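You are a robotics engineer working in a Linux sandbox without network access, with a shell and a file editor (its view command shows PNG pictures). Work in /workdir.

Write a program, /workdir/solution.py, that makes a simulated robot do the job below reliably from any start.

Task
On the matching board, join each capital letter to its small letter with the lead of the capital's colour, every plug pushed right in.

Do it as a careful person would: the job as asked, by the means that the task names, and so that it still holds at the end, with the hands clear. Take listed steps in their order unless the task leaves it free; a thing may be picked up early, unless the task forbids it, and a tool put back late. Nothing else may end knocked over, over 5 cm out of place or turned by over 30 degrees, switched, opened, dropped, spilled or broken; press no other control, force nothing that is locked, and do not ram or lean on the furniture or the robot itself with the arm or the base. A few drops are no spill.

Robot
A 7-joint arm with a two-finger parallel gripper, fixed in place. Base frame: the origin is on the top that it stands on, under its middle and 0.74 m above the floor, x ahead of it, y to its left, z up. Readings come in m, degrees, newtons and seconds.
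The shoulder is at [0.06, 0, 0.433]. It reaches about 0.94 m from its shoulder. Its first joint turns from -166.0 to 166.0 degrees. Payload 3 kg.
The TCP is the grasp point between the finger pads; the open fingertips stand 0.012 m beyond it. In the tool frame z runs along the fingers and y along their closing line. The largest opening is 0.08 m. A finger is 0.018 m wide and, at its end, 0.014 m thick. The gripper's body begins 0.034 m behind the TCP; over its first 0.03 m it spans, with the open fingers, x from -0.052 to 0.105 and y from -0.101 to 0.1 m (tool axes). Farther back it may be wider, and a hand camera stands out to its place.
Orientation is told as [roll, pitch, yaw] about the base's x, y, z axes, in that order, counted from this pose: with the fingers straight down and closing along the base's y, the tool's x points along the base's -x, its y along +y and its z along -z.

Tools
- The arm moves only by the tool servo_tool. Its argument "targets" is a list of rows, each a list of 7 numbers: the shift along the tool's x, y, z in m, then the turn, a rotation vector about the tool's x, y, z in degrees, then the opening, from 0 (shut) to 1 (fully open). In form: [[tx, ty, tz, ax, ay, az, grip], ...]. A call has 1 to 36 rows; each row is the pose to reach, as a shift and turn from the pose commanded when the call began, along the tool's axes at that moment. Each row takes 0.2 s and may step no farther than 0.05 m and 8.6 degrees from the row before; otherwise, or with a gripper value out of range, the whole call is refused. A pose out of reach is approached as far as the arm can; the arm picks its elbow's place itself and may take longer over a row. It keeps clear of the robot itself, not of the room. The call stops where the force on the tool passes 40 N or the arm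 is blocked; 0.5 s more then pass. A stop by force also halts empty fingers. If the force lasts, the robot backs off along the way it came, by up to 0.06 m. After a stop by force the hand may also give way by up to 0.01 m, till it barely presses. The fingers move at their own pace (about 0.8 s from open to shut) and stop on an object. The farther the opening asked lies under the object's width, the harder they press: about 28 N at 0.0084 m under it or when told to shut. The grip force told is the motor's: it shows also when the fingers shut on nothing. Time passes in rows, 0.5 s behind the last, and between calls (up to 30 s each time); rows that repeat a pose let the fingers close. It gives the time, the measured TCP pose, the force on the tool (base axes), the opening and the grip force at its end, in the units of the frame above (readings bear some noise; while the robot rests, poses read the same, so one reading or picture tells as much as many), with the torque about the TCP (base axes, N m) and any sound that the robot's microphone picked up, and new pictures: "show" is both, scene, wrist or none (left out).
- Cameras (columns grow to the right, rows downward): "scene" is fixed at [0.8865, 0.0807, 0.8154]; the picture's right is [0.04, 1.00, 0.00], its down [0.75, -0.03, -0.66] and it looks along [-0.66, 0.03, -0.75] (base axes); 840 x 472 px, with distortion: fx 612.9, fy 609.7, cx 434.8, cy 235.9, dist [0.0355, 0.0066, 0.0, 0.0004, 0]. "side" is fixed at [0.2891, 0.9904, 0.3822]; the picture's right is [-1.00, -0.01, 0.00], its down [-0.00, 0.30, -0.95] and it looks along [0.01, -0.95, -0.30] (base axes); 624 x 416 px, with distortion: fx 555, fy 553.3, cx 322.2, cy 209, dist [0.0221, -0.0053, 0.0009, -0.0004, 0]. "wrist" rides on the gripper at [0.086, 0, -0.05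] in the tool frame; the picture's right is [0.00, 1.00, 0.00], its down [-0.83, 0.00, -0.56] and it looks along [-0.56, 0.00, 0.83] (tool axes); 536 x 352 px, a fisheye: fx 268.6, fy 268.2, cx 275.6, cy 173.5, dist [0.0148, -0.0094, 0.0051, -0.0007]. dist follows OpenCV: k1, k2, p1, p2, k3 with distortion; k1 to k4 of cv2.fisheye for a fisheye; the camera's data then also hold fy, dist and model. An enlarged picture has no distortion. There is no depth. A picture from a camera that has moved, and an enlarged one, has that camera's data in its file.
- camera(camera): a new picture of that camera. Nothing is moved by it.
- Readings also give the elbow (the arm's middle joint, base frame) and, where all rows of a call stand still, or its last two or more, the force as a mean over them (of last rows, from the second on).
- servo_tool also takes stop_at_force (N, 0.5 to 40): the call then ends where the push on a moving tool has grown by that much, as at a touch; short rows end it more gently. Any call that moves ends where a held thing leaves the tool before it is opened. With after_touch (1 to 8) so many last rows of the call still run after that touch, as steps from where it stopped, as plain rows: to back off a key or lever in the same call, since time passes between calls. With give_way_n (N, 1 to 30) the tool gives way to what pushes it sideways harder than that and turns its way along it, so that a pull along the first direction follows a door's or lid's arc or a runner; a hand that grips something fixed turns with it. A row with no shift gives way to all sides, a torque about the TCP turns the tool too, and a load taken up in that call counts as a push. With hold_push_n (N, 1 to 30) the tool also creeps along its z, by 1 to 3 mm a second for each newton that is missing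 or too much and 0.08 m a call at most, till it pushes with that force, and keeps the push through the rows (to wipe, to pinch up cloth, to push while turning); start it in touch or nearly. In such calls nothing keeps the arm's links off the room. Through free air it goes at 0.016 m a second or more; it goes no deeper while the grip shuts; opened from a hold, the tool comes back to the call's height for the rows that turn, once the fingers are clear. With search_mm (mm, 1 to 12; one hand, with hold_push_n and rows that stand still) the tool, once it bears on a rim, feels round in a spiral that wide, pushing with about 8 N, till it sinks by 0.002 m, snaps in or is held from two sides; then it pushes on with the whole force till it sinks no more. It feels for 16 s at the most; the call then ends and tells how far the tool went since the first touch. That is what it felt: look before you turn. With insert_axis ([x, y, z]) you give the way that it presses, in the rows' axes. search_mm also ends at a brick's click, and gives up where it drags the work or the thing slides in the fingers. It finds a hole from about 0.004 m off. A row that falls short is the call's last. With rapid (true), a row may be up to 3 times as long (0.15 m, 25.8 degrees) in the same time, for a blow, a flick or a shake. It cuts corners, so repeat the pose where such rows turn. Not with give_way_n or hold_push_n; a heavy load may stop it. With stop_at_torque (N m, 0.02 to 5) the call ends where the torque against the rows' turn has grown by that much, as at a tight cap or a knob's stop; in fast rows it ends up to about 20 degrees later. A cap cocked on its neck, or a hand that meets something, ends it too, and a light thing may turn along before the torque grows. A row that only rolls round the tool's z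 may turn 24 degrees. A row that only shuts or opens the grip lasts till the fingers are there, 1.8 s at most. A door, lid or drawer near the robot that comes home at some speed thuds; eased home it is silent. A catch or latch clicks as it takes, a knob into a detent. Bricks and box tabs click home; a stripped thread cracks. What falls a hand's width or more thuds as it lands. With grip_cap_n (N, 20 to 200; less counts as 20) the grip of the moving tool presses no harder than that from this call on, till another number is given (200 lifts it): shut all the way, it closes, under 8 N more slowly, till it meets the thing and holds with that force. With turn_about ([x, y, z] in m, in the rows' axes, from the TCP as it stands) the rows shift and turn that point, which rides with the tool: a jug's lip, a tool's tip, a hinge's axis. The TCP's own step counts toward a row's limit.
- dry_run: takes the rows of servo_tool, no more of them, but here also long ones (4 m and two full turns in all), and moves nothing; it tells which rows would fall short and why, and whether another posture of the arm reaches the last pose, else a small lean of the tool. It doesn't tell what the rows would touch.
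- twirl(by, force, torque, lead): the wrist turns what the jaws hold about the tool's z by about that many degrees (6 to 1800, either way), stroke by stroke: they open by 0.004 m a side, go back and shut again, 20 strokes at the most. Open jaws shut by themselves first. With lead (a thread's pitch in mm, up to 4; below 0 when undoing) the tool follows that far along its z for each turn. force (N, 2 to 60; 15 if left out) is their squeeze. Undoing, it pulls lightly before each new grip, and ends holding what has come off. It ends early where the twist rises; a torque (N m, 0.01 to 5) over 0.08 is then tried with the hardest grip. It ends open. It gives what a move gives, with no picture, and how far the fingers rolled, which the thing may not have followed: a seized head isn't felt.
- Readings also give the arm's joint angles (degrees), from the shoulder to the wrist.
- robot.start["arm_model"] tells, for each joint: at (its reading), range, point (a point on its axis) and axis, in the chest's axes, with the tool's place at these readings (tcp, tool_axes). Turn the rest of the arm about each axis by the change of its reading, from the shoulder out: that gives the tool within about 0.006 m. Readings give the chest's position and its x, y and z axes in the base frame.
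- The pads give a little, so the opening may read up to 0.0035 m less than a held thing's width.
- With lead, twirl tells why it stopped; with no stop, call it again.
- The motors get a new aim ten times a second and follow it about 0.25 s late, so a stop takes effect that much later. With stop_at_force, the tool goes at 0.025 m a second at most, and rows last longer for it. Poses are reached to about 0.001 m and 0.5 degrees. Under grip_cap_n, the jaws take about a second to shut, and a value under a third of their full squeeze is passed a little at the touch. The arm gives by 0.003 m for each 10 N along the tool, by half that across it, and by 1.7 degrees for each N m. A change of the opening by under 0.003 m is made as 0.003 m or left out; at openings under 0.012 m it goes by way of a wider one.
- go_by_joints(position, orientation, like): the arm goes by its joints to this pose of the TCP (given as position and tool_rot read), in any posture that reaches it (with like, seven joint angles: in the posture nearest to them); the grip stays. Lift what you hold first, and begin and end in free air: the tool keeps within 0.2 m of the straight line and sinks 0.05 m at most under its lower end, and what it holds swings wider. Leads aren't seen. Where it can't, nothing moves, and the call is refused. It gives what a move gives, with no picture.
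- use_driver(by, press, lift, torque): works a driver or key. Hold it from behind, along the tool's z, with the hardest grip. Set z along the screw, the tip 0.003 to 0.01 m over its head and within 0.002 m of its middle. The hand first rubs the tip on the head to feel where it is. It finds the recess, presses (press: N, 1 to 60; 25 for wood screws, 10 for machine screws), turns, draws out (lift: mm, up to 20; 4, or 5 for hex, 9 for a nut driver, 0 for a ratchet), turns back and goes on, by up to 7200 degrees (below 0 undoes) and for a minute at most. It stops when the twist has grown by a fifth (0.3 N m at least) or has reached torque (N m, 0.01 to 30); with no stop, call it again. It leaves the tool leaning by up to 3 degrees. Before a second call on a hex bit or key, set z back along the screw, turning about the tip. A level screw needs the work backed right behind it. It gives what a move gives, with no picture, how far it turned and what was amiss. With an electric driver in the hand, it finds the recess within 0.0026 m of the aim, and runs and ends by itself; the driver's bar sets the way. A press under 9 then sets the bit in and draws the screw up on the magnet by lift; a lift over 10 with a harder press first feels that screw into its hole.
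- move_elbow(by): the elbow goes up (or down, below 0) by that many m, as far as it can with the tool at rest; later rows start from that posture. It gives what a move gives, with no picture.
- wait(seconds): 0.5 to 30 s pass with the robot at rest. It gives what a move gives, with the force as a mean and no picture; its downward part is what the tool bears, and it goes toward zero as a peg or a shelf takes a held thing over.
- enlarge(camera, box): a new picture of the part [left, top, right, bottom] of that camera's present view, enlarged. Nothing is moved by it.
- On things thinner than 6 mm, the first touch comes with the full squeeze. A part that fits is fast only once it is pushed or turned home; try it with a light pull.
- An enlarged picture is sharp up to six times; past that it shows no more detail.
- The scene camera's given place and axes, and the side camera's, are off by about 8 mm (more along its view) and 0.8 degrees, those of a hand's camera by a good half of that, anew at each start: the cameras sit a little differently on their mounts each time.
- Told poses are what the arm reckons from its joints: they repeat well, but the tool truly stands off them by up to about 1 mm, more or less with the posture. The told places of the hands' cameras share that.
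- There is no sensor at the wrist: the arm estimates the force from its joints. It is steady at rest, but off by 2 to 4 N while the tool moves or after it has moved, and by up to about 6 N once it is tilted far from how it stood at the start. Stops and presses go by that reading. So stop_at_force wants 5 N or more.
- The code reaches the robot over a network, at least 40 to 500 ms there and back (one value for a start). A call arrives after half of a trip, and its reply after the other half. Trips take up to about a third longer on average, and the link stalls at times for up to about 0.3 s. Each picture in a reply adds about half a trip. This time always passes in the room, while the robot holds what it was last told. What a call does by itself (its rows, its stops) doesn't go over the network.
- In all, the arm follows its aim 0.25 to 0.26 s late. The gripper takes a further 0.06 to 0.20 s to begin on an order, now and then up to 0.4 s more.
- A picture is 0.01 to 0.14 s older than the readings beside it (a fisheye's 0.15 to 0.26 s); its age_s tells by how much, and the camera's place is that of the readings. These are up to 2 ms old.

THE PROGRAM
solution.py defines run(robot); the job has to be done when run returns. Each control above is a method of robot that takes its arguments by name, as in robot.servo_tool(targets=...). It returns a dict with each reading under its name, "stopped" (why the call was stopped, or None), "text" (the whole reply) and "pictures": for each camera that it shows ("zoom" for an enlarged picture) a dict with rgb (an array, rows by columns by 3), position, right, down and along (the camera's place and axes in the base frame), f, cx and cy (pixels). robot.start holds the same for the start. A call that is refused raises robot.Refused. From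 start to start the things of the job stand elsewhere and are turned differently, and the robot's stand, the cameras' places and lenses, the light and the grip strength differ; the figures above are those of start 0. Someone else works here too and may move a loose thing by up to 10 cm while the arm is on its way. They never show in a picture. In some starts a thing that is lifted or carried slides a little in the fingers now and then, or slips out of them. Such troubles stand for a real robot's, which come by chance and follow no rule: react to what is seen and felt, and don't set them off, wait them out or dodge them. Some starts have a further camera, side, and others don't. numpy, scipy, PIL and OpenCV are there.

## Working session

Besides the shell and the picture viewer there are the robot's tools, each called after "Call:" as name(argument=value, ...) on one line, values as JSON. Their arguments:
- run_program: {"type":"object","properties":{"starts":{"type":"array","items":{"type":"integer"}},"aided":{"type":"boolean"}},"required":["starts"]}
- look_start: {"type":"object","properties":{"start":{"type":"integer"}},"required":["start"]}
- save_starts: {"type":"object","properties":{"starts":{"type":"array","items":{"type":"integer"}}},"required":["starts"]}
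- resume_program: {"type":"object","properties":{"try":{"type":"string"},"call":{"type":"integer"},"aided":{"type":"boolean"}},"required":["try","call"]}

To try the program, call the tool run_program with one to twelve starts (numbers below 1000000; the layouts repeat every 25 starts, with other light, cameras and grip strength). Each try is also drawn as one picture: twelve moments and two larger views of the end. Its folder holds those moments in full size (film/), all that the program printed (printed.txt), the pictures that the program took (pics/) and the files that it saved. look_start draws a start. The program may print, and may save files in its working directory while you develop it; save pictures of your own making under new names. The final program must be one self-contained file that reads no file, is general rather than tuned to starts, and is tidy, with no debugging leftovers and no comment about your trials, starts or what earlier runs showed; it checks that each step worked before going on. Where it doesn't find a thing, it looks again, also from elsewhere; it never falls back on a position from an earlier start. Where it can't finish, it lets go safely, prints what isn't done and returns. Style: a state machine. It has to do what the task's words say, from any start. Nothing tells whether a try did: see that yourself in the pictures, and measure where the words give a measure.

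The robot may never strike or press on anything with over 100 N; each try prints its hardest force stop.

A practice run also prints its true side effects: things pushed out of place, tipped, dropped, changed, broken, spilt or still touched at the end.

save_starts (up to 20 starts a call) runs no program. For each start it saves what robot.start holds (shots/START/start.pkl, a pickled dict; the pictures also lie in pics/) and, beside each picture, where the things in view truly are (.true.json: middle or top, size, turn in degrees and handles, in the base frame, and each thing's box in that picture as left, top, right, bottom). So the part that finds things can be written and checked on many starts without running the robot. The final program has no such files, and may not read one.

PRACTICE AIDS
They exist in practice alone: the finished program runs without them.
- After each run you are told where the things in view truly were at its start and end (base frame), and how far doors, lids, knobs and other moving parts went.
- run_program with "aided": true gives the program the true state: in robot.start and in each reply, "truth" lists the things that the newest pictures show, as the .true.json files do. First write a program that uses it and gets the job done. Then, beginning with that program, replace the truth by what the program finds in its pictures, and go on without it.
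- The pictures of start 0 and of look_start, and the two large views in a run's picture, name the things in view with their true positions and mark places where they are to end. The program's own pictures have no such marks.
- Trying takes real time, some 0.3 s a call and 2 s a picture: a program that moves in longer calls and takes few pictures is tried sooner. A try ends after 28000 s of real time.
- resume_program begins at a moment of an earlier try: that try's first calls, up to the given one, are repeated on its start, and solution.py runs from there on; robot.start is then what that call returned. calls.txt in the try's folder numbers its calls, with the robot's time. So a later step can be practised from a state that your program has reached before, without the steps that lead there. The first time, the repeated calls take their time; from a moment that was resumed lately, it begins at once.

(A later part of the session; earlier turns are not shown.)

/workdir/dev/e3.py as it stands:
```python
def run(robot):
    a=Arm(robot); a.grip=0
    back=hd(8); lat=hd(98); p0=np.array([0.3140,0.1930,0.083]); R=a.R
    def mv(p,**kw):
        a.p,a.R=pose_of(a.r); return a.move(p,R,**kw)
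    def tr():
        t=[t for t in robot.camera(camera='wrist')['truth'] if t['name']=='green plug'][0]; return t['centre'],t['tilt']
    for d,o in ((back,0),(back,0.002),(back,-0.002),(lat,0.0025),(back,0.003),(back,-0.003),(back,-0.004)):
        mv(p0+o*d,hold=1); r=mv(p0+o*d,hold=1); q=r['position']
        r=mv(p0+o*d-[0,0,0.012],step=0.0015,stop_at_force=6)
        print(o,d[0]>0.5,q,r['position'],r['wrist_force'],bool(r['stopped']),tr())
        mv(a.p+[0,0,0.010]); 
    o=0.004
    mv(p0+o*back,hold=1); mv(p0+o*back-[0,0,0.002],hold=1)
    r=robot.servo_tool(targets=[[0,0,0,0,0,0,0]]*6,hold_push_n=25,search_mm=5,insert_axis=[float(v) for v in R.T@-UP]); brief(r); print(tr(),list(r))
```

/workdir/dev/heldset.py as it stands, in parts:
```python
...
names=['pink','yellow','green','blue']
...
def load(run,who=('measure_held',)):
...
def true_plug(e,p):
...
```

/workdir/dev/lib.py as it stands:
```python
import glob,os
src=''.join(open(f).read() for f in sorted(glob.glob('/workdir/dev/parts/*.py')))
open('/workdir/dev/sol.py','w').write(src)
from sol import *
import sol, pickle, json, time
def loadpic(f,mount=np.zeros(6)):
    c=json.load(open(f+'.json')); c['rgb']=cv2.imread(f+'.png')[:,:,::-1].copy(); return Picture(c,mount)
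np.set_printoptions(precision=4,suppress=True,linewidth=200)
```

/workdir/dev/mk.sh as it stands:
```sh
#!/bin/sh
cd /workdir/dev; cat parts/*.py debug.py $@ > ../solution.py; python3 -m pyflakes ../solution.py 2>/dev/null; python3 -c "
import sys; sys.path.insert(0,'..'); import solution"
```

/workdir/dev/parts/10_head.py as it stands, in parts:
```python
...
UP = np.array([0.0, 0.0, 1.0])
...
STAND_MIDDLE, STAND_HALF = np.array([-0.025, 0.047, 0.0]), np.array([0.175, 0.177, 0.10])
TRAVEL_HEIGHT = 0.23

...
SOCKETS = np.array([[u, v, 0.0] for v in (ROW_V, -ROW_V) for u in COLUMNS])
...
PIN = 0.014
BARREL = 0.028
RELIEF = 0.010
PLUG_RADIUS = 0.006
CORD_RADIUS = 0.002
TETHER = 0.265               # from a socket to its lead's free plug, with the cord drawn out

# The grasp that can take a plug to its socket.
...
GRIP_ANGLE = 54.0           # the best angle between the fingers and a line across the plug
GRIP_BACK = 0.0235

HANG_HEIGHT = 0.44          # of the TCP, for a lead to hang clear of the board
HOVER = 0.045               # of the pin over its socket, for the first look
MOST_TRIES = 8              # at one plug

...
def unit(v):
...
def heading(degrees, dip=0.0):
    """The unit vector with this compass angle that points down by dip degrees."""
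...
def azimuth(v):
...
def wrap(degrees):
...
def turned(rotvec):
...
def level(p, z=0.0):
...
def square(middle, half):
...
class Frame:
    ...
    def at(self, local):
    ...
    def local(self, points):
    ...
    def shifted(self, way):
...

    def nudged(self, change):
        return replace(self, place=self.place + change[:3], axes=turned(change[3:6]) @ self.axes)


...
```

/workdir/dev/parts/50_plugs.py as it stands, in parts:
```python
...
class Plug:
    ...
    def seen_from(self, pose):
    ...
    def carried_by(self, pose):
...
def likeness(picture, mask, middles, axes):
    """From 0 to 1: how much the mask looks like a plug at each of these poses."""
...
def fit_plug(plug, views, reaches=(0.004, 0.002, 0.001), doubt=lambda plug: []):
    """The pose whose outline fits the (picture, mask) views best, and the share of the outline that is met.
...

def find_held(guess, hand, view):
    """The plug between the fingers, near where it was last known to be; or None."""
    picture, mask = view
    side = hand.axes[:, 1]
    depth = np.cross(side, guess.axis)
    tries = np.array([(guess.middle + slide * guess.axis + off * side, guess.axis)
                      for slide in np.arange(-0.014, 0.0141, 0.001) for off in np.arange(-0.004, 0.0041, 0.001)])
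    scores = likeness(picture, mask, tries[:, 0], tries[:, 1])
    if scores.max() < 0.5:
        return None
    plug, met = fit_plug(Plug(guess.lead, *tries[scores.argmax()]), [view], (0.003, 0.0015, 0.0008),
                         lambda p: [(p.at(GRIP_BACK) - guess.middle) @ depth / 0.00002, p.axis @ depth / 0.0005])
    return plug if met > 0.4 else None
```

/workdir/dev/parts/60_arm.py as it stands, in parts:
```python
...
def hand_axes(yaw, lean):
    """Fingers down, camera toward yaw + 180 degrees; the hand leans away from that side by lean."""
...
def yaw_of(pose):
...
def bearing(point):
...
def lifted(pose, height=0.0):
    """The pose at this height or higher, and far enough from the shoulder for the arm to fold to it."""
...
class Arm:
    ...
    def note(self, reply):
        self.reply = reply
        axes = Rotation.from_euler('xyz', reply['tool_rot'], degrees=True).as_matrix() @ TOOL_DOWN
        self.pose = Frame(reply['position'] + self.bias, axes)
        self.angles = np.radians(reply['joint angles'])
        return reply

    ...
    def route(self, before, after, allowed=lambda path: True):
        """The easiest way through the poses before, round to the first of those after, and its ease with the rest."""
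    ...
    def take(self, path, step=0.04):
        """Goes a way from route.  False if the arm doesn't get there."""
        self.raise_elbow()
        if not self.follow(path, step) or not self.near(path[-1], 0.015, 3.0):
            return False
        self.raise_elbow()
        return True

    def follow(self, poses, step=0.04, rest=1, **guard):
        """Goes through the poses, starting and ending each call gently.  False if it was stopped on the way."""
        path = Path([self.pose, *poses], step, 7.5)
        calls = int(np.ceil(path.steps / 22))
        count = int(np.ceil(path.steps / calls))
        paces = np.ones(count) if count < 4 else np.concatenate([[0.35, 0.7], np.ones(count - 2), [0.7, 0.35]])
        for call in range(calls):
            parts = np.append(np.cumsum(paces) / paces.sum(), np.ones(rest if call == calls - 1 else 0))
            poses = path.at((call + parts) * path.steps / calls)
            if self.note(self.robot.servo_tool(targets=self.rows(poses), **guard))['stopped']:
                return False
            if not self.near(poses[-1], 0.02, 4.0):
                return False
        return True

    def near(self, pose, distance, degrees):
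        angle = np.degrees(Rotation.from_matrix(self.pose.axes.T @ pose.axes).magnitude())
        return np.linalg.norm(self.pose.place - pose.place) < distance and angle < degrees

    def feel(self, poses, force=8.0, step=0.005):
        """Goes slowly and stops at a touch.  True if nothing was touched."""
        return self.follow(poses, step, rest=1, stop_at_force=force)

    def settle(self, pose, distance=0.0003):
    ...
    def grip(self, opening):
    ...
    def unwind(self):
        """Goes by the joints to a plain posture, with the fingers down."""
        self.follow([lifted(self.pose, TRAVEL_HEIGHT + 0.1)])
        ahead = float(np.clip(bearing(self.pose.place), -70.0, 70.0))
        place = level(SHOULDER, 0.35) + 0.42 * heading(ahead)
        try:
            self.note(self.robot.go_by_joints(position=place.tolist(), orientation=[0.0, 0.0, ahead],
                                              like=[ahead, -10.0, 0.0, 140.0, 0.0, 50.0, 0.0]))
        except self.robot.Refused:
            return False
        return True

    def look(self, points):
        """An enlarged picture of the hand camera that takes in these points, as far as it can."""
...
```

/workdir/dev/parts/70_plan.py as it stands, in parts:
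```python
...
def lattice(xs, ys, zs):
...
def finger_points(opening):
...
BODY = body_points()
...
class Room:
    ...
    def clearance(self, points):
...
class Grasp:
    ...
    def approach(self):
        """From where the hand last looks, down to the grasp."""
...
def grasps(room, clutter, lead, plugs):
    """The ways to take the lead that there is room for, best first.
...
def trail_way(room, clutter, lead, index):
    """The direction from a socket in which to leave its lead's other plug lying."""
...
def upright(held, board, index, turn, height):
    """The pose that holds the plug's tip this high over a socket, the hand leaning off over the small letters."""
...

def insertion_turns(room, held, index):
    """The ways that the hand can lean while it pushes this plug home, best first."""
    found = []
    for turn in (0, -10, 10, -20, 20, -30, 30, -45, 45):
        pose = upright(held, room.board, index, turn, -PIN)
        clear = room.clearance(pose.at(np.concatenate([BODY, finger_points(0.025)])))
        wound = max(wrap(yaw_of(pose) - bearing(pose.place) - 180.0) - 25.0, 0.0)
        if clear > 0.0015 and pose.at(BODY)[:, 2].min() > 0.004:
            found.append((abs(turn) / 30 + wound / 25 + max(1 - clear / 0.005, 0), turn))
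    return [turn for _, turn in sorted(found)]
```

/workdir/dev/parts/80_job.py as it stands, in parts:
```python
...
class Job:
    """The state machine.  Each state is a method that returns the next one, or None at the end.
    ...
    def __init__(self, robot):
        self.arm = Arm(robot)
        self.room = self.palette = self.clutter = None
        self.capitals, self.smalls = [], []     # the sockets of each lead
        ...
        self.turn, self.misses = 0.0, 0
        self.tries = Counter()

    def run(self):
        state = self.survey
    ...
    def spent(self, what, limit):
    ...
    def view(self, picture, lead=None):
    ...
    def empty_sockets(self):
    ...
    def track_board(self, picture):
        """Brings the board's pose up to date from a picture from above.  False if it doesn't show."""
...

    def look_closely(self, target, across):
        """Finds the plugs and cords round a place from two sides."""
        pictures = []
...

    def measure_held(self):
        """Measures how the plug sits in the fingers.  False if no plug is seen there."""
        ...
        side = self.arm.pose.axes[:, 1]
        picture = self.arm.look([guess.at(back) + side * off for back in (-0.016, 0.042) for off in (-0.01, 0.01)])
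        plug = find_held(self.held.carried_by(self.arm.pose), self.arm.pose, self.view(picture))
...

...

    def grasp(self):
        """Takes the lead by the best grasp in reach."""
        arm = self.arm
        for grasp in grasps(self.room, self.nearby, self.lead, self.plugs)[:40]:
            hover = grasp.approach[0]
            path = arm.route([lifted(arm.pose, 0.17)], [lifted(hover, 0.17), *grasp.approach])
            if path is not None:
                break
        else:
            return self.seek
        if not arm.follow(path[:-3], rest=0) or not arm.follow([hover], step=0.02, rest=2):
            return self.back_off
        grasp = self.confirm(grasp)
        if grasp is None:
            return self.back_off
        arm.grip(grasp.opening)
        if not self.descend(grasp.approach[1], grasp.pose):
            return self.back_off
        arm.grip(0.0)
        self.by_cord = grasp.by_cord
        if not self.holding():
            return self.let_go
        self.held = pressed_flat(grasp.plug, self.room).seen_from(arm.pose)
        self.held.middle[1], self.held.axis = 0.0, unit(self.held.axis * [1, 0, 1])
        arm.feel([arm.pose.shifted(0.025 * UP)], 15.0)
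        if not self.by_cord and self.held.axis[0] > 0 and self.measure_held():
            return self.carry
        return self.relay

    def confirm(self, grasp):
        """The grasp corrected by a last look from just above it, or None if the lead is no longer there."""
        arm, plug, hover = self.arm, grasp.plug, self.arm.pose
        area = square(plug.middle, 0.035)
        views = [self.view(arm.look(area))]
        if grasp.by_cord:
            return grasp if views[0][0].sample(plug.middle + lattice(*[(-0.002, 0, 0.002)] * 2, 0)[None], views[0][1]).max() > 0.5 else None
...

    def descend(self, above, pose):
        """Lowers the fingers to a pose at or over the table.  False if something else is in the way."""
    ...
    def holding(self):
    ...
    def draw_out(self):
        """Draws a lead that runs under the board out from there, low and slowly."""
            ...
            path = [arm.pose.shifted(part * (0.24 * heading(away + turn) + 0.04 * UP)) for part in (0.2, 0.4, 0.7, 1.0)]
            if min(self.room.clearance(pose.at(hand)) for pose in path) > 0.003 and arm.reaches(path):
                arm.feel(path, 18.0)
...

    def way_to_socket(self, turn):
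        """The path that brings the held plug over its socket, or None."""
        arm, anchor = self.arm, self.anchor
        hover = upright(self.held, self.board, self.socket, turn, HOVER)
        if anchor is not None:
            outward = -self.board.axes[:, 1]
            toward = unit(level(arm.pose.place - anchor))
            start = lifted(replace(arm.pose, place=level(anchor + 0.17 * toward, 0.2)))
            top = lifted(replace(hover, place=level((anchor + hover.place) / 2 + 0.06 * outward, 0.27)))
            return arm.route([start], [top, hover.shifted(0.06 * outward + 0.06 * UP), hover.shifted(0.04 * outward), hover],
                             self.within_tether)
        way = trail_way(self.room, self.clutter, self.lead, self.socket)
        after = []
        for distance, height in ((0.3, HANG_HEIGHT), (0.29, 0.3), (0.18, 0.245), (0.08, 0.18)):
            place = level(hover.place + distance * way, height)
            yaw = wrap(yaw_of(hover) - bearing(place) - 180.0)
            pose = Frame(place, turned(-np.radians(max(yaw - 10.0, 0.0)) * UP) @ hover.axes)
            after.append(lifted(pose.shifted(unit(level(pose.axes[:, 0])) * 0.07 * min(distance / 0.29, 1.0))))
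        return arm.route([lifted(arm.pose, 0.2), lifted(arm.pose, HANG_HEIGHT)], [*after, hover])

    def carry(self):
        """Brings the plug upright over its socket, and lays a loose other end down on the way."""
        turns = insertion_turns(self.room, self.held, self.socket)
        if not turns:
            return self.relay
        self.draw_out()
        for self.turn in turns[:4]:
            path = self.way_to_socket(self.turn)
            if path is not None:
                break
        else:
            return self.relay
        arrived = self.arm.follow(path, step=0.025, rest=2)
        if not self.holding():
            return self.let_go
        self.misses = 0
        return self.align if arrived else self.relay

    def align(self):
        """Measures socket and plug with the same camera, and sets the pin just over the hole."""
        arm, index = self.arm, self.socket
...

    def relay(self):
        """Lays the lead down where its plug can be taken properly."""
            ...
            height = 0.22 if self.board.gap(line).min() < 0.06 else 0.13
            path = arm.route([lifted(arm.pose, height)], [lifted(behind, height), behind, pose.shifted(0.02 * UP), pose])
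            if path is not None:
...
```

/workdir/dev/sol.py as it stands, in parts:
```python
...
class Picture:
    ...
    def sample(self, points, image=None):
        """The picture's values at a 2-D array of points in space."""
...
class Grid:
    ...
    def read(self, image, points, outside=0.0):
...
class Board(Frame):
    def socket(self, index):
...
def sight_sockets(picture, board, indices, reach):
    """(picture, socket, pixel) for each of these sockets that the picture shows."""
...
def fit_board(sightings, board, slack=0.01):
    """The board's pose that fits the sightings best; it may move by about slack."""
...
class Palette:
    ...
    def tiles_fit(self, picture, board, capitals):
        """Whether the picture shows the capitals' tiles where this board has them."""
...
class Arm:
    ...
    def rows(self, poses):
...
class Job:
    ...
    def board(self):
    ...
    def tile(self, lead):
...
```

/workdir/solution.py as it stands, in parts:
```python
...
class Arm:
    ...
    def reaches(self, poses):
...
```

View /workdir/v/a.jpg

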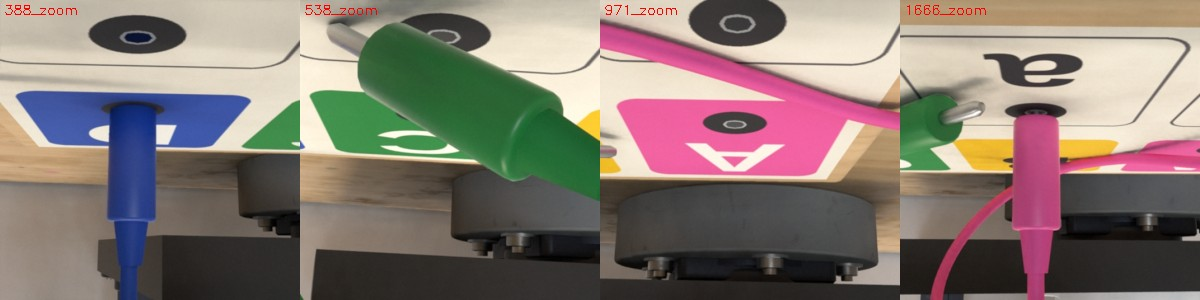

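```bash
cd /workdir/dev; python3 - <<'EOF'
s=open('parts/50_plugs.py').read()
a=s.index('def find_held')
s=s[:a]+'''def rim(back, size, offsets, side=1):
    """Points on the near (or far) half of a ring round the plug: back, across, toward the eye, and their normal."""
    return np.array([(back, sign * off, side * np.sqrt(size ** 2 - off ** 2), 1.0, 0.0) for off in offsets for sign in (-1, 1)])


def flanks(backs, sizes):
    return np.array([(back, sign * size, 0.0, 0.0, sign) for back, size in zip(backs, sizes) for sign in (-1, 1)])


NEAR_RIM, FAR_RIM = (rim(0.0, FACE_RADIUS, np.linspace(0.0023, 0.0046, 8), side) for side in (1, -1))
RIM_AT_PIN, PIN_FOOT = (rim(0.0, size, np.linspace(0.0002, 0.0014, 4)) for size in (FACE_RADIUS, PIN_RADIUS))
BACK_RIM = rim(BARREL, FACE_RADIUS, [*np.linspace(0.0003, 0.0042, 6), *np.linspace(0.0045, 0.0049, 4)])
FLANKS = flanks([*np.linspace(0.0015, 0.009, 7), 0.031, 0.033, 0.035], [PLUG_RADIUS] * 7 + [0.0036, 0.0034, 0.0031])


def find_held(guess, hand, view):
    """The plug between the fingers, near where it was last known to be; or None.

    It pivots toward the camera or away, which shows only in the bow of its rims and in its size.
    So each pivot is tried, with the slide, offset and distance that suit the picture's edges best.
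    """
    picture, mask = view
    side, eye = hand.axes[:, 1], picture.place
    depth = np.cross(side, guess.axis)
    middles = np.array([guess.middle + slide * guess.axis + off * side
                        for slide in np.arange(-0.012, 0.0121, 0.0005) for off in np.arange(-0.003, 0.0031, 0.0005)])
    scores = likeness(picture, mask, middles, np.tile(guess.axis, (len(middles), 1)))
    if scores.max() < 0.5:
        return None
    start = middles[scores > scores.max() - 0.03].mean(0) + BARREL / 2 * guess.axis
    smooth = np.sqrt(cv2.GaussianBlur(picture.rgb, (0, 0), 0.7))
    slide, offset, distance, pivot, skew = range(5)

    def poses(x):
        shoulders = start + x[:, [slide]] * guess.axis + x[:, [offset]] * side
        axes = unit(guess.axis + np.tan(x[:, [pivot]]) * depth + x[:, [skew]] * side)
        return shoulders + x[:, [distance]] * unit(shoulders - eye), axes

    def edge(shoulders, axes, rows):
        across = unit(np.cross(axes, shoulders - eye))
        points = shoulders[:, None] + rows[:, :3] @ np.stack([-axes, across, np.cross(axes, across)], 1)
        out = 0.00008 * rows[:, 3:] @ np.stack([axes, across], 1)
        return np.sqrt(np.linalg.norm(picture.sample(points + out, smooth) - picture.sample(points - out, smooth), axis=-1))

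    def front(*pose):
        facing = ((eye - pose[0]) * pose[1]).sum(1, keepdims=True) > 0
        return (np.maximum(edge(*pose, NEAR_RIM), facing * edge(*pose, FAR_RIM)).mean(1)
                + 0.5 * np.where(facing, edge(*pose, PIN_FOOT), edge(*pose, RIM_AT_PIN)).mean(1))

    def body(*pose):
        strayed = (pose[0] - GRIP_BACK * pose[1] - guess.at(GRIP_BACK)) @ depth
        return edge(*pose, FLANKS).mean(1) + 0.9 * edge(*pose, BACK_RIM).mean(1) - 0.1 * np.log1p((strayed / 0.001) ** 2)

    x = np.zeros((101, 5))
    x[:, pivot] = np.linspace(-0.5, 0.5, len(x))
    for score, part, span, count in ((front, slide, 0.003, 61), (body, offset, 0.0008, 17), (body, distance, 0.012, 49),
                                     (body, skew, 0.04, 21), (body, offset, 0.0003, 13), (front, slide, 0.0001, 11),
                                     (body, distance, 0.003, 31), (body, skew, 0.008, 9), (body, offset, 0.0001, 7),
                                     (body, distance, 0.0004, 9)):
        tries = np.repeat(x[:, None], count, 1)
        tries[:, :, part] += np.linspace(-span, span, count)
        x = tries[np.arange(len(x)), score(*poses(tries.reshape(-1, 5))).reshape(len(x), count).argmax(1)]
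    shoulders, axes = poses(x)
    best = ndimage.gaussian_filter1d(front(shoulders, axes) + body(shoulders, axes), 0.8).argmax()
    return Plug(guess.lead, shoulders[best] - BARREL / 2 * axes[best], axes[best])


def standing_height(lead, board, index, view):
    """How far the shoulder of the plug in a socket stands over the board; None if no plug is seen to stand there."""
    up, foot = board.axes[:, 2], board.socket(index)
    middles = foot + np.outer(BARREL / 2 + np.arange(-0.002, PIN, 0.0005), up)
    scores = likeness(*view, middles, np.tile(-up, (len(middles), 1)))
    if scores.max() < 0.45:
        return None
    plug, met = fit_plug(Plug(lead, middles[scores.argmax()], -up), [view], (0.003, 0.0015, 0.0008),
                         lambda p: [*np.cross(p.at(0.0) - foot, up) / 0.0002, *np.cross(p.axis, up) / 0.01])
    return (plug.at(0.0) - foot) @ up if met > 0.35 else None
'''
open('parts/50_plugs.py','w').write(s)
s=open('parts/10_head.py').read()
s=s.replace("PLUG_RADIUS = 0.006\n","PLUG_RADIUS = 0.006\nFACE_RADIUS = 0.0053        # the barrel's ends are chamfered\nPIN_RADIUS = 0.00175\n")
s=s.replace("TRAVEL_HEIGHT = 0.23","TRAVEL_HEIGHT = 0.26").replace("HANG_HEIGHT = 0.44","HANG_HEIGHT = 0.48").replace("HOVER = 0.045 ","HOVER = 0.07  ")
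s=s.replace("MOST_TRIES =","PROBES = (0.0, -0.002, 0.002, -0.0035, 0.001)   # where the hole is felt for, toward the hand\nMOST_TRIES =")
open('parts/10_head.py','w').write(s)
EOF
cat > t18.py <<'EOF'
from heldset import *
import sys,os
E=[]
for run in sys.argv[1:]:
   for e in load(run):
    pic,hand=e['picture'],e['hand']; mask=e['job']['palette'].mask(pic,e['lead'])
    guess=Plug(e['lead'],*e['held']).carried_by(hand)
    t0=time.time(); p=find_held(guess,hand,(pic,mask))
    if p is None: print(e['n'],None); continue
    if run[:3]=='011' and e['n'] in(523,553,1182): continue
    h=p.seen_from(hand); t=true_plug(e,p)
    if not t: continue
    err=(p.at(0.012)-t['centre'])@hand.axes*1000; E.append((90-p.dip-t['tilt'],err@np.cross([0,1,0],h.axis)))
    if abs(E[-1][0])>float(os.environ.get('V',2)): print(run,'%4d %-6s %-6s a%5.1f tilt %5.1f true %s'%(e['n'],e['state'],names[e['lead']],np.degrees(np.arctan2(h.axis[2],h.axis[0])),90-p.dip,t and t['tilt']),'grip',np.round(h.at(GRIP_BACK)*1000,2),'err',np.round(err,1),'%.2fs'%(time.time()-t0),e['file'][-13:])
E=np.array(E); print('n',len(E),'mean',E.mean(0),'rms',np.sqrt((E**2).mean(0)))
for run in sys.argv[1:]:
   for e in load(run,('release','height_of')):
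    pic=e['picture']; print(e['n'],standing_height(e['lead'],Board(*e['board']),e['socket'],(pic,e['job']['palette'].mask(pic,e['lead']))))
EOF
python3 t18.py 011_start0
```

```text
011_start0  326 align  blue   a 48.7 tilt   1.7 true 4 grip [-7.3   0.23  6.98] err [-0.1  1.4 -0. ] 0.13s /365_zoom.png
011_start0  373 grasp  green  a 49.6 tilt  90.7 true 93 grip [-7.84  0.11  5.71] err [-0.   0.1  1. ] 0.12s /414_zoom.png
011_start0  440 grasp  green  a 38.6 tilt  71.7 true 74 grip [-7.93  0.12 -0.37] err [-0.9  0.3 -1.1] 0.12s /484_zoom.png
011_start0  482 align  green  a 63.0 tilt  13.1 true 17 grip [-1.26  0.21  3.88] err [-0.1  0.5  0.1] 0.12s /529_zoom.png
694 None
011_start0  973 grasp  yellow a 54.6 tilt  85.2 true 89 grip [-9.12  0.08  7.18] err [-2.2 -0.2  1.6] 0.12s 1029_zoom.png
011_start0 1105 grasp  yellow a 51.7 tilt  88.3 true 92 grip [-7.41  0.14  6.06] err [-2.2 -0.4  0.4] 0.12s 1165_zoom.png
011_start0 1147 grasp  yellow a 57.4 tilt  82.8 true 87 grip [-7.15  0.11  5.31] err [-0.7  0.1  1.2] 0.12s 1208_zoom.png
011_start0 1440 grasp  pink   a 32.7 tilt  77.5 true 83 grip [-11.67   0.03   2.42] err [-0.7  0.1  0.9] 0.12s 1506_zoom.png
011_start0 1624 grasp  blue   a 50.6 tilt  89.5 true 92 grip [-7.82  0.11  5.77] err [-1.7 -0.7  0.3] 0.12s 1692_zoom.png
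n 53 mean [-0.3574 -0.0048] rms [1.7202 0.7191]
348 -0.00028301301956556985
491 None
916 None
1598 0.0017105415708382656
```

```bash
cd /workdir/dev; python3 - <<'EOF'
s=open('parts/80_job.py').read()
def sub(a,b,new):
    global s
    i=s.index(a); j=s.index(b,i); s=s[:i]+new+s[j:]
s=s.replace("        self.tries = Counter()\n","        self.tries = Counter()\n        self.failed = []                        # poses of grasps that came to nothing\n")
s=s.replace("for back in (-0.016, 0.042) for off","for back in (-0.007, 0.039) for off")
sub("    def grasp(self):","    def confirm(self",'''    def grasp(self):
        """Takes the lead by the best grasp in reach."""
        arm, best = self.arm, (np.inf, None, None)
        for grasp in grasps(self.room, self.nearby, self.lead, self.plugs)[:60]:
            if grasp.cost > best[0]:
                break
            path, ease = arm.route([lifted(arm.pose, 0.17)], [lifted(grasp.approach[0], 0.17), *grasp.approach])
            cost = grasp.cost + 2.0 * (1.0 - ease) ** 2 + 3.0 * sum(grasp.pose.near(pose, 0.015, 20.0) for pose in self.failed)
            if path is not None and cost < best[0]:
                best = cost, grasp, path
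        _, grasp, path = best
        if grasp is None:
            return self.seek
        self.failed.append(grasp.pose)
        if not arm.take(path) or not arm.follow(grasp.approach[:1], step=0.02, rest=2):
            return self.back_off
        grasp = self.confirm(grasp)
        if grasp is None:
            return self.back_off
        arm.grip(grasp.opening)
        if not self.descend(grasp.approach[1], grasp.pose):
            return self.back_off
        arm.grip(0.0)
        self.by_cord = grasp.by_cord
        if not self.holding():
            return self.let_go
        self.failed.pop()
        self.held = grasp.plug.seen_from(arm.pose)
        self.held.middle[1], self.held.axis = 0.0, unit(self.held.axis * [1, 0, 1])
        arm.feel([arm.pose.shifted(0.025 * UP)], 15.0)
        if not self.by_cord and self.held.axis[0] > 0 and self.measure_held():
            return self.carry
        return self.relay

''')
s=s.replace("and arm.reaches(path):","and arm.ease(path) > 0.2:")
sub("    def way_to_socket","    def relay(self",'''    def way_to_socket(self, turn):
        """How to bring the held plug over its socket: the way round to above it, the way down, and their ease."""
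        arm, anchor = self.arm, self.anchor
        hover, home = (upright(self.held, self.board, self.socket, turn, height) for height in (HOVER, -PIN))
        if anchor is not None:
            outward = unit(level(hover.axes[:, 0]))
            toward = unit(level(arm.pose.place - anchor))
            before = [lifted(replace(arm.pose, place=level(anchor + 0.17 * toward, 0.2)))]
            after = [lifted(replace(hover, place=level((anchor + hover.place) / 2 + 0.06 * outward, 0.27))),
                     hover.shifted(0.06 * outward + 0.04 * UP), hover.shifted(0.04 * outward)]
        else:
            before, after = [lifted(arm.pose, 0.2), lifted(arm.pose, HANG_HEIGHT)], []
            way = trail_way(self.room, self.clutter, self.lead, self.socket)
            for distance, height in ((0.3, HANG_HEIGHT), (0.29, 0.3), (0.18, 0.245), (0.08, 0.19)):
                place = level(hover.place + distance * way, height)
                yaw = wrap(yaw_of(hover) - bearing(place) - 180.0)
                pose = Frame(place, turned(-np.radians(max(yaw - 10.0, 0.0)) * UP) @ hover.axes)
                after.append(lifted(pose.shifted(unit(level(pose.axes[:, 0])) * 0.07 * min(distance / 0.29, 1.0))))
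        path, ease = arm.route(before, [*after, hover, home], self.within_tether)
        return path, [*after[1:], hover], ease

    def carry(self):
        """Brings the plug upright over its socket, and lays a loose other end down on the way."""
        turns = insertion_turns(self.room, self.held, self.socket)
        if not turns:
            return self.relay
        self.draw_out()
        best = np.inf, None, None, None
        for cost, turn in turns:
            if cost < best[0]:
                path, down, ease = self.way_to_socket(turn)
                if path is not None and cost + 2.0 * (1.0 - ease) ** 2 < best[0]:
                    best = cost + 2.0 * (1.0 - ease) ** 2, turn, path, down
        _, self.turn, path, down = best
        if path is None:
            return self.relay
        arrived = self.arm.take(path, step=0.025) and self.holding() and self.arm.follow(down, step=0.025, rest=2)
        if not self.holding():
            return self.let_go
        self.misses = 0
        return self.align if arrived else self.relay

    def over_socket(self, height):
        return upright(self.held, self.board, self.socket, self.turn, height)

    def tip_height(self):
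        return self.board.local(self.arm.pose.at(self.held.tip))[2]

    def align(self):
        """Measures socket and plug with the same camera, and sets the pin just over the hole."""
        arm, index = self.arm, self.socket
        high = arm.look(self.board.at(SOCKETS[index] + lattice((-0.085, 0.085), (-0.015, 0.06), 0.0)))
        sightings = sight_sockets(high, self.board, self.empty_sockets(), 0.006)
        if not self.palette.tiles_fit(high, self.board, self.capitals):
            return self.regain_board
        self.room.board = fit_board(sightings, self.board, 0.005)
        if not self.measure_held() or not self.has_room() or not arm.feel([self.over_socket(0.012)]):
            return self.relay
        arm.follow([arm.pose])
        low = arm.look(square(self.board.socket(index), 0.025))
        self.room.board = fit_board(sightings + sight_sockets(low, self.board, [index], 0.004), self.board, 0.005)
        return self.enter

    def has_room(self):
        return self.turn in [turn for _, turn in insertion_turns(self.room, self.held, self.socket)]

    def regain_board(self):
        """Looks for the board from higher up, with the plug in the hand."""
        arm = self.arm
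        if self.spent(('regain', self.socket), 4):
            return self.relay
        pose = lifted(Frame(level(arm.pose.place, 0.24), hand_axes(yaw_of(arm.pose), 0.0)))
        arm.follow([arm.pose.shifted(0.05 * UP), pose], step=0.025, rest=2)
        if not self.track_board(arm.look(square(self.board.place, 0.26))):
            return self.relay
        return self.carry

    def enter(self):
        """Lets the pin down into the hole; where it meets the rim instead, it is tried a little to one side."""
        arm = self.arm
        if not self.measure_held() or self.misses == len(PROBES):
            return self.relay
        aside = self.board.axes @ heading(self.turn - 90.0) * PROBES[self.misses]
        arm.settle(self.over_socket(0.003).shifted(aside), 0.00025)
        if not arm.feel([self.over_socket(-0.0035).shifted(aside)], 5.0, 0.0008) and self.tip_height() < -0.0007:
            arm.feel([self.over_socket(-0.0055).shifted(aside)], 10.0, 0.0008)
        return self.push if self.tip_height() < -0.0028 else self.withdraw

    def withdraw(self):
        self.misses += 1
        self.arm.follow([self.arm.pose.shifted((0.012 - self.tip_height()) * UP)], step=0.005, rest=2)
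        return self.enter

    def push(self):
        """Pushes the plug straight down until it stops."""
        arm = self.arm
        goal = arm.pose.shifted(-(self.tip_height() + PIN + 0.011) * self.board.axes[:, 2])
        if arm.feel([goal], 32.0, 0.002):
            arm.follow([arm.pose.shifted(arm.pose.place - goal.place)])
        return self.release if self.tip_height() < -0.007 else self.withdraw

    def release(self):
        """Opens the fingers and sees whether the plug is home; if it stands proud, takes it afresh to push again."""
        arm = self.arm
        arm.grip(0.026)
        height = self.height_of(self.lead, self.socket)
        if height is not None and height > 0.0008 and not self.spent(('push', self.socket), 4):
            return self.regrip
        if height is not None and height <= 0.0008:
            self.room.seated[self.socket] = self.lead
        self.held = None
        arm.feel([arm.pose.shifted(-0.045 * arm.pose.axes[:, 2])], 15.0)
        arm.follow([arm.pose.shifted(-0.06 * arm.pose.axes[:, 2])], rest=0)
        return self.choose

    def height_of(self, lead, index):
        picture = self.arm.look(self.board.socket(index) + lattice((-0.012, 0.012), (-0.012, 0.012), (-0.004, 0.048)))
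        self.proud = standing_height(lead, self.board, index, self.view(picture, lead))
        return self.proud

    def regrip(self):
        """Takes a plug that stands in its socket squarely between the fingers."""
        axis = self.held.axis
        self.held = Plug(self.lead, GRIP_POINT + (GRIP_BACK - BARREL / 2) * axis, axis)
        self.arm.settle(self.over_socket(self.proud - PIN))
        self.arm.grip(0.0)
        return self.push if self.holding() else self.release

''')
sub("            path = arm.route([lifted(arm.pose, height)]","        return self.let_go",'''            down = [behind, pose.shifted(0.02 * UP), pose]
            path, ease = arm.route([lifted(arm.pose, height)], [lifted(behind, height), *down], self.within_tether)
            if ease > 0.3:
                if arm.take(path, step=0.025) and arm.feel(down[:2], 12.0):
                    arm.feel([pose], 6.0, 0.003)
                break
''')
open('parts/80_job.py','w').write(s)

s=open('parts/10_head.py').read()
s=s.replace("GRIP_BACK = 0.0235\n","GRIP_BACK = 0.0235\nGRIP_POINT = np.array([-0.006, 0.0, 0.005])     # where that place of the plug lies in the tool's axes\n")
s=s.replace("    def nudged(self, change):\n        return replace(self, place=self.place + change[:3]","""    def near(self, other, distance, degrees):
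        angle = np.degrees(Rotation.from_matrix(self.axes.T @ other.axes).magnitude())
        return np.linalg.norm(self.place - other.place) < distance and angle < degrees

    def nudged(self, change):
        return replace(self, place=self.place + change[:3]""")
open('parts/10_head.py','w').write(s)
s=open('parts/60_arm.py').read()
sub("    def near(self","    def feel(","")
s=s.replace("self.near(","self.pose.near(")
s=s.replace("""        if self.pose.near(goal, 0.002, 1.0):
            return True
""","""        if self.pose.near(goal, 0.002, 1.0):
            return True
        if self.pose.near(goal, 0.15, 25.0) and min(self.pose.place[2], goal.place[2]) > 0.16 and self.ease([goal]):
            return self.follow([goal], rest=2)
""")
open('parts/60_arm.py','w').write(s)
s=open('parts/70_plan.py').read()
a=s.index('def insertion_turns')
s=s[:a]+'''def insertion_turns(room, held, index):
    """The ways (cost, turn) that the hand has room to lean in while it pushes this plug home, best first."""
    found = []
    for turn in (0, -5, 5, -10, 10, -20, 20, -30, 30, -45, 45):
        hand = upright(held, room.board, index, turn, -PIN).at(np.concatenate([BODY, finger_points(0.026)]))
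        clear = min(room.clearance(hand), hand[:, 2].min() - 0.004)
        if clear > 0.001:
            found.append((abs(turn) / 50 + max(1 - clear / 0.005, 0), turn))
    return sorted(found)
'''
open('parts/70_plan.py','w').write(s)
EOF
cat > debug.py <<'EOF'


# ---- development only
import pickle as _pk, time as _t, traceback as _tb, sys as _sys
np.set_printoptions(precision=4, suppress=True, linewidth=200)
_LOG = []
NAMES = ['pink', 'yellow', 'green', 'blue']
LIMIT = 1200
STOP = lambda job: False
class _Spy:
    def __init__(s, robot):
        s._r = robot; s.n = 0; s.truth = None; s.clock = 0; s.last = None
    def __getattr__(s, name):
        v = getattr(s._r, name)
        if name in ('start', 'Refused'): return v
        def call(**kw):
            s.n += 1
            r = v(**kw)
            s.clock = r.get('clock', s.clock); s.truth = r.get('truth')
            if name == 'enlarge': s.last = r
            else:
                x = []
                if r['stopped'] and not (_J.now == 'grasp' and kw.get('stop_at_force') == 5.0): x.append('STOP ' + r['stopped'][15:70].replace('the force on the tool changed by', 'dF'))
                if r.get('heard'): x.append('heard %s' % r['heard'])
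                if name == 'servo_tool' and 'out of reach' in r['text']: x.append('SHORT ' + r['text'][r['text'].index('out of reach') + 43:].split('\n')[0][:40] + str(r['joint angles']))
                if name == 'go_by_joints': x.append('JUMP')
                if x: print('     #%d' % s.n, *x, r['position'], 'F', r['wrist_force'])
            return r
        return call
def _wrap(cls, name, after):
    f = getattr(cls, name)
    def g(self, *a, **k):
        r = f(self, *a, **k); after(self, r, *a, **k); return r
    setattr(cls, name, g)
def _pl(p): return '(%s %s az%.0f dip%.0f)' % (NAMES[p.lead][0], p.middle.round(3), azimuth(p.axis), p.dip)
def _ang(h): return np.degrees(np.arctan2(h.axis[2], h.axis[0]))
def _true(j, point):
    T = [t for t in j.arm.robot.truth or [] if t['name'] == NAMES[j.lead] + ' plug']
    return min(T, key=lambda t: np.linalg.norm(point - t['centre'])) if T else None
def _look(arm, pic, pts):
    who = _sys._getframe(2).f_code.co_name
    _LOG.append(dict(n=arm.robot.n, who=who, pic={k: v for k, v in arm.robot.last['pictures']['zoom'].items() if k != 'rgb'}, truth=arm.robot.last.get('truth'),
                     state=_J.now, lead=_J.lead, socket=_J.socket, held=_J.held and (_J.held.middle.copy(), _J.held.axis.copy()), mount=arm.mount.copy(),
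                     board=_J.room and (_J.board.place, _J.board.axes), seated=_J.room and dict(_J.room.seated), reading=arm.reply['position'], angles=arm.angles))
_wrap(Arm, 'look', _look)
_wrap(Job, 'look_closely', lambda j, r, *a: print('     near', *map(_pl, j.plugs), '+%d' % (len(j.nearby.plugs) - len(j.plugs))))
def _conf(j, r, g):
    print('     grasp cost %.1f yaw %.0f lean %.0f open %.3f%s' % (g.cost, yaw_of(g.pose), np.degrees(np.arcsin(g.pose.axes[2, 0])), g.opening, ' CORD' * g.by_cord), '->', r and _pl(r.plug), np.round(np.degrees(j.arm.angles)).astype(int))
_wrap(Job, 'confirm', _conf)
def _desc(j, r, a, p):
    if not r or abs(j.arm.pose.place[2] - p.place[2]) > 0.0015: print('     descend', r, 'dz %.4f' % (j.arm.pose.place[2] - p.place[2]))
_wrap(Job, 'descend', _desc)
def _held(j, r):
    p = j.held.carried_by(j.arm.pose); t = _true(j, p.middle)
    print('     held %s a%.1f grip%s tilt %.1f true %s gap %s' % (r, _ang(j.held), np.round(j.held.at(GRIP_BACK) * 1000, 1), 90 - p.dip, t and t['tilt'], j.arm.gap))
_wrap(Job, 'measure_held', _held)
_wrap(Job, 'height_of', lambda j, r, *a: print('     stands', r if r is None else round(r * 1000, 2), (_true(j, j.board.socket(j.socket)) or {}).get('centre')))
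def _run(self):
    global _J
    _J = self; state = self.survey; t0 = _t.time()
    if globals().get('RESUME'): state = RESUME(self)
    while state is not None:
        self.now = state.__name__
        if self.now != 'choose': print('#%d t%.0f %s' % (self.arm.robot.n, self.arm.robot.clock, self.now), '' if self.lead is None or self.now != 'seek' else '%s>%s' % (NAMES[self.lead], 'ABCDcadb'[self.socket]))
        _LOG.append(dict(n=self.arm.robot.n, who='state', state=self.now, job=_pk.dumps(_plain({k: v for k, v in self.__dict__.items() if k not in ('arm', 'clutter', 'nearby')})), arm=(self.arm.mount, self.arm.bias, self.arm.opening),
                         angles=self.arm.angles, pose=(self.arm.pose.place, self.arm.pose.axes), clutter=_cl(self.clutter), nearby=_cl(self.nearby)))
        try: state = state()
        except Exception:
            print(_tb.format_exc()); break
        if self.now == 'study' and self.palette: print('     board', self.board.place, '%.1f' % azimuth(self.board.axes[:, 0]), 'table', self.room.table.ravel())
        if self.now == 'carry' and state == self.align: print('     turn', self.turn, np.round(np.degrees(self.arm.angles)).astype(int))
        if self.now in ('enter', 'push') and self.held: print('     tip', np.round(1000 * (self.board.local(self.arm.pose.at(self.held.tip)) - SOCKETS[self.socket]), 1))
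        if self.arm.robot.clock > LIMIT or STOP(self): print('LIMIT'); break
    print('real %.0f' % (_t.time() - t0), 'seated', self.room and sorted(self.room.seated), {k: v for k, v in self.tries.items() if v > 1})
    _LOG.append(dict(n=self.arm.robot.n, who='end', truth=self.arm.robot.truth))
    _pk.dump(_LOG, open('log.pkl', 'wb'))
    print('\n' * 0, end='')
def _cl(c): return c and dict(grid=(c.grid.low, c.grid.step, c.grid.x.shape), leads=[np.packbits(m) for m in c.leads], plugs=_plain(c.plugs))
def _plain(o):
    if isinstance(o, (Frame, Plug, Room, Palette)): return ('obj', type(o).__name__, _plain(o.__dict__))
    if isinstance(o, Counter): return o
    if isinstance(o, dict): return {k: _plain(v) for k, v in o.items()}
    if isinstance(o, list): return [_plain(v) for v in o]
    return o
Job.run = _run
def run(robot):
    Job(_Spy(robot)).run()
EOF
echo "LIMIT=650" > lim.py; ./mk.sh lim.py
```

```text
(no output)
```

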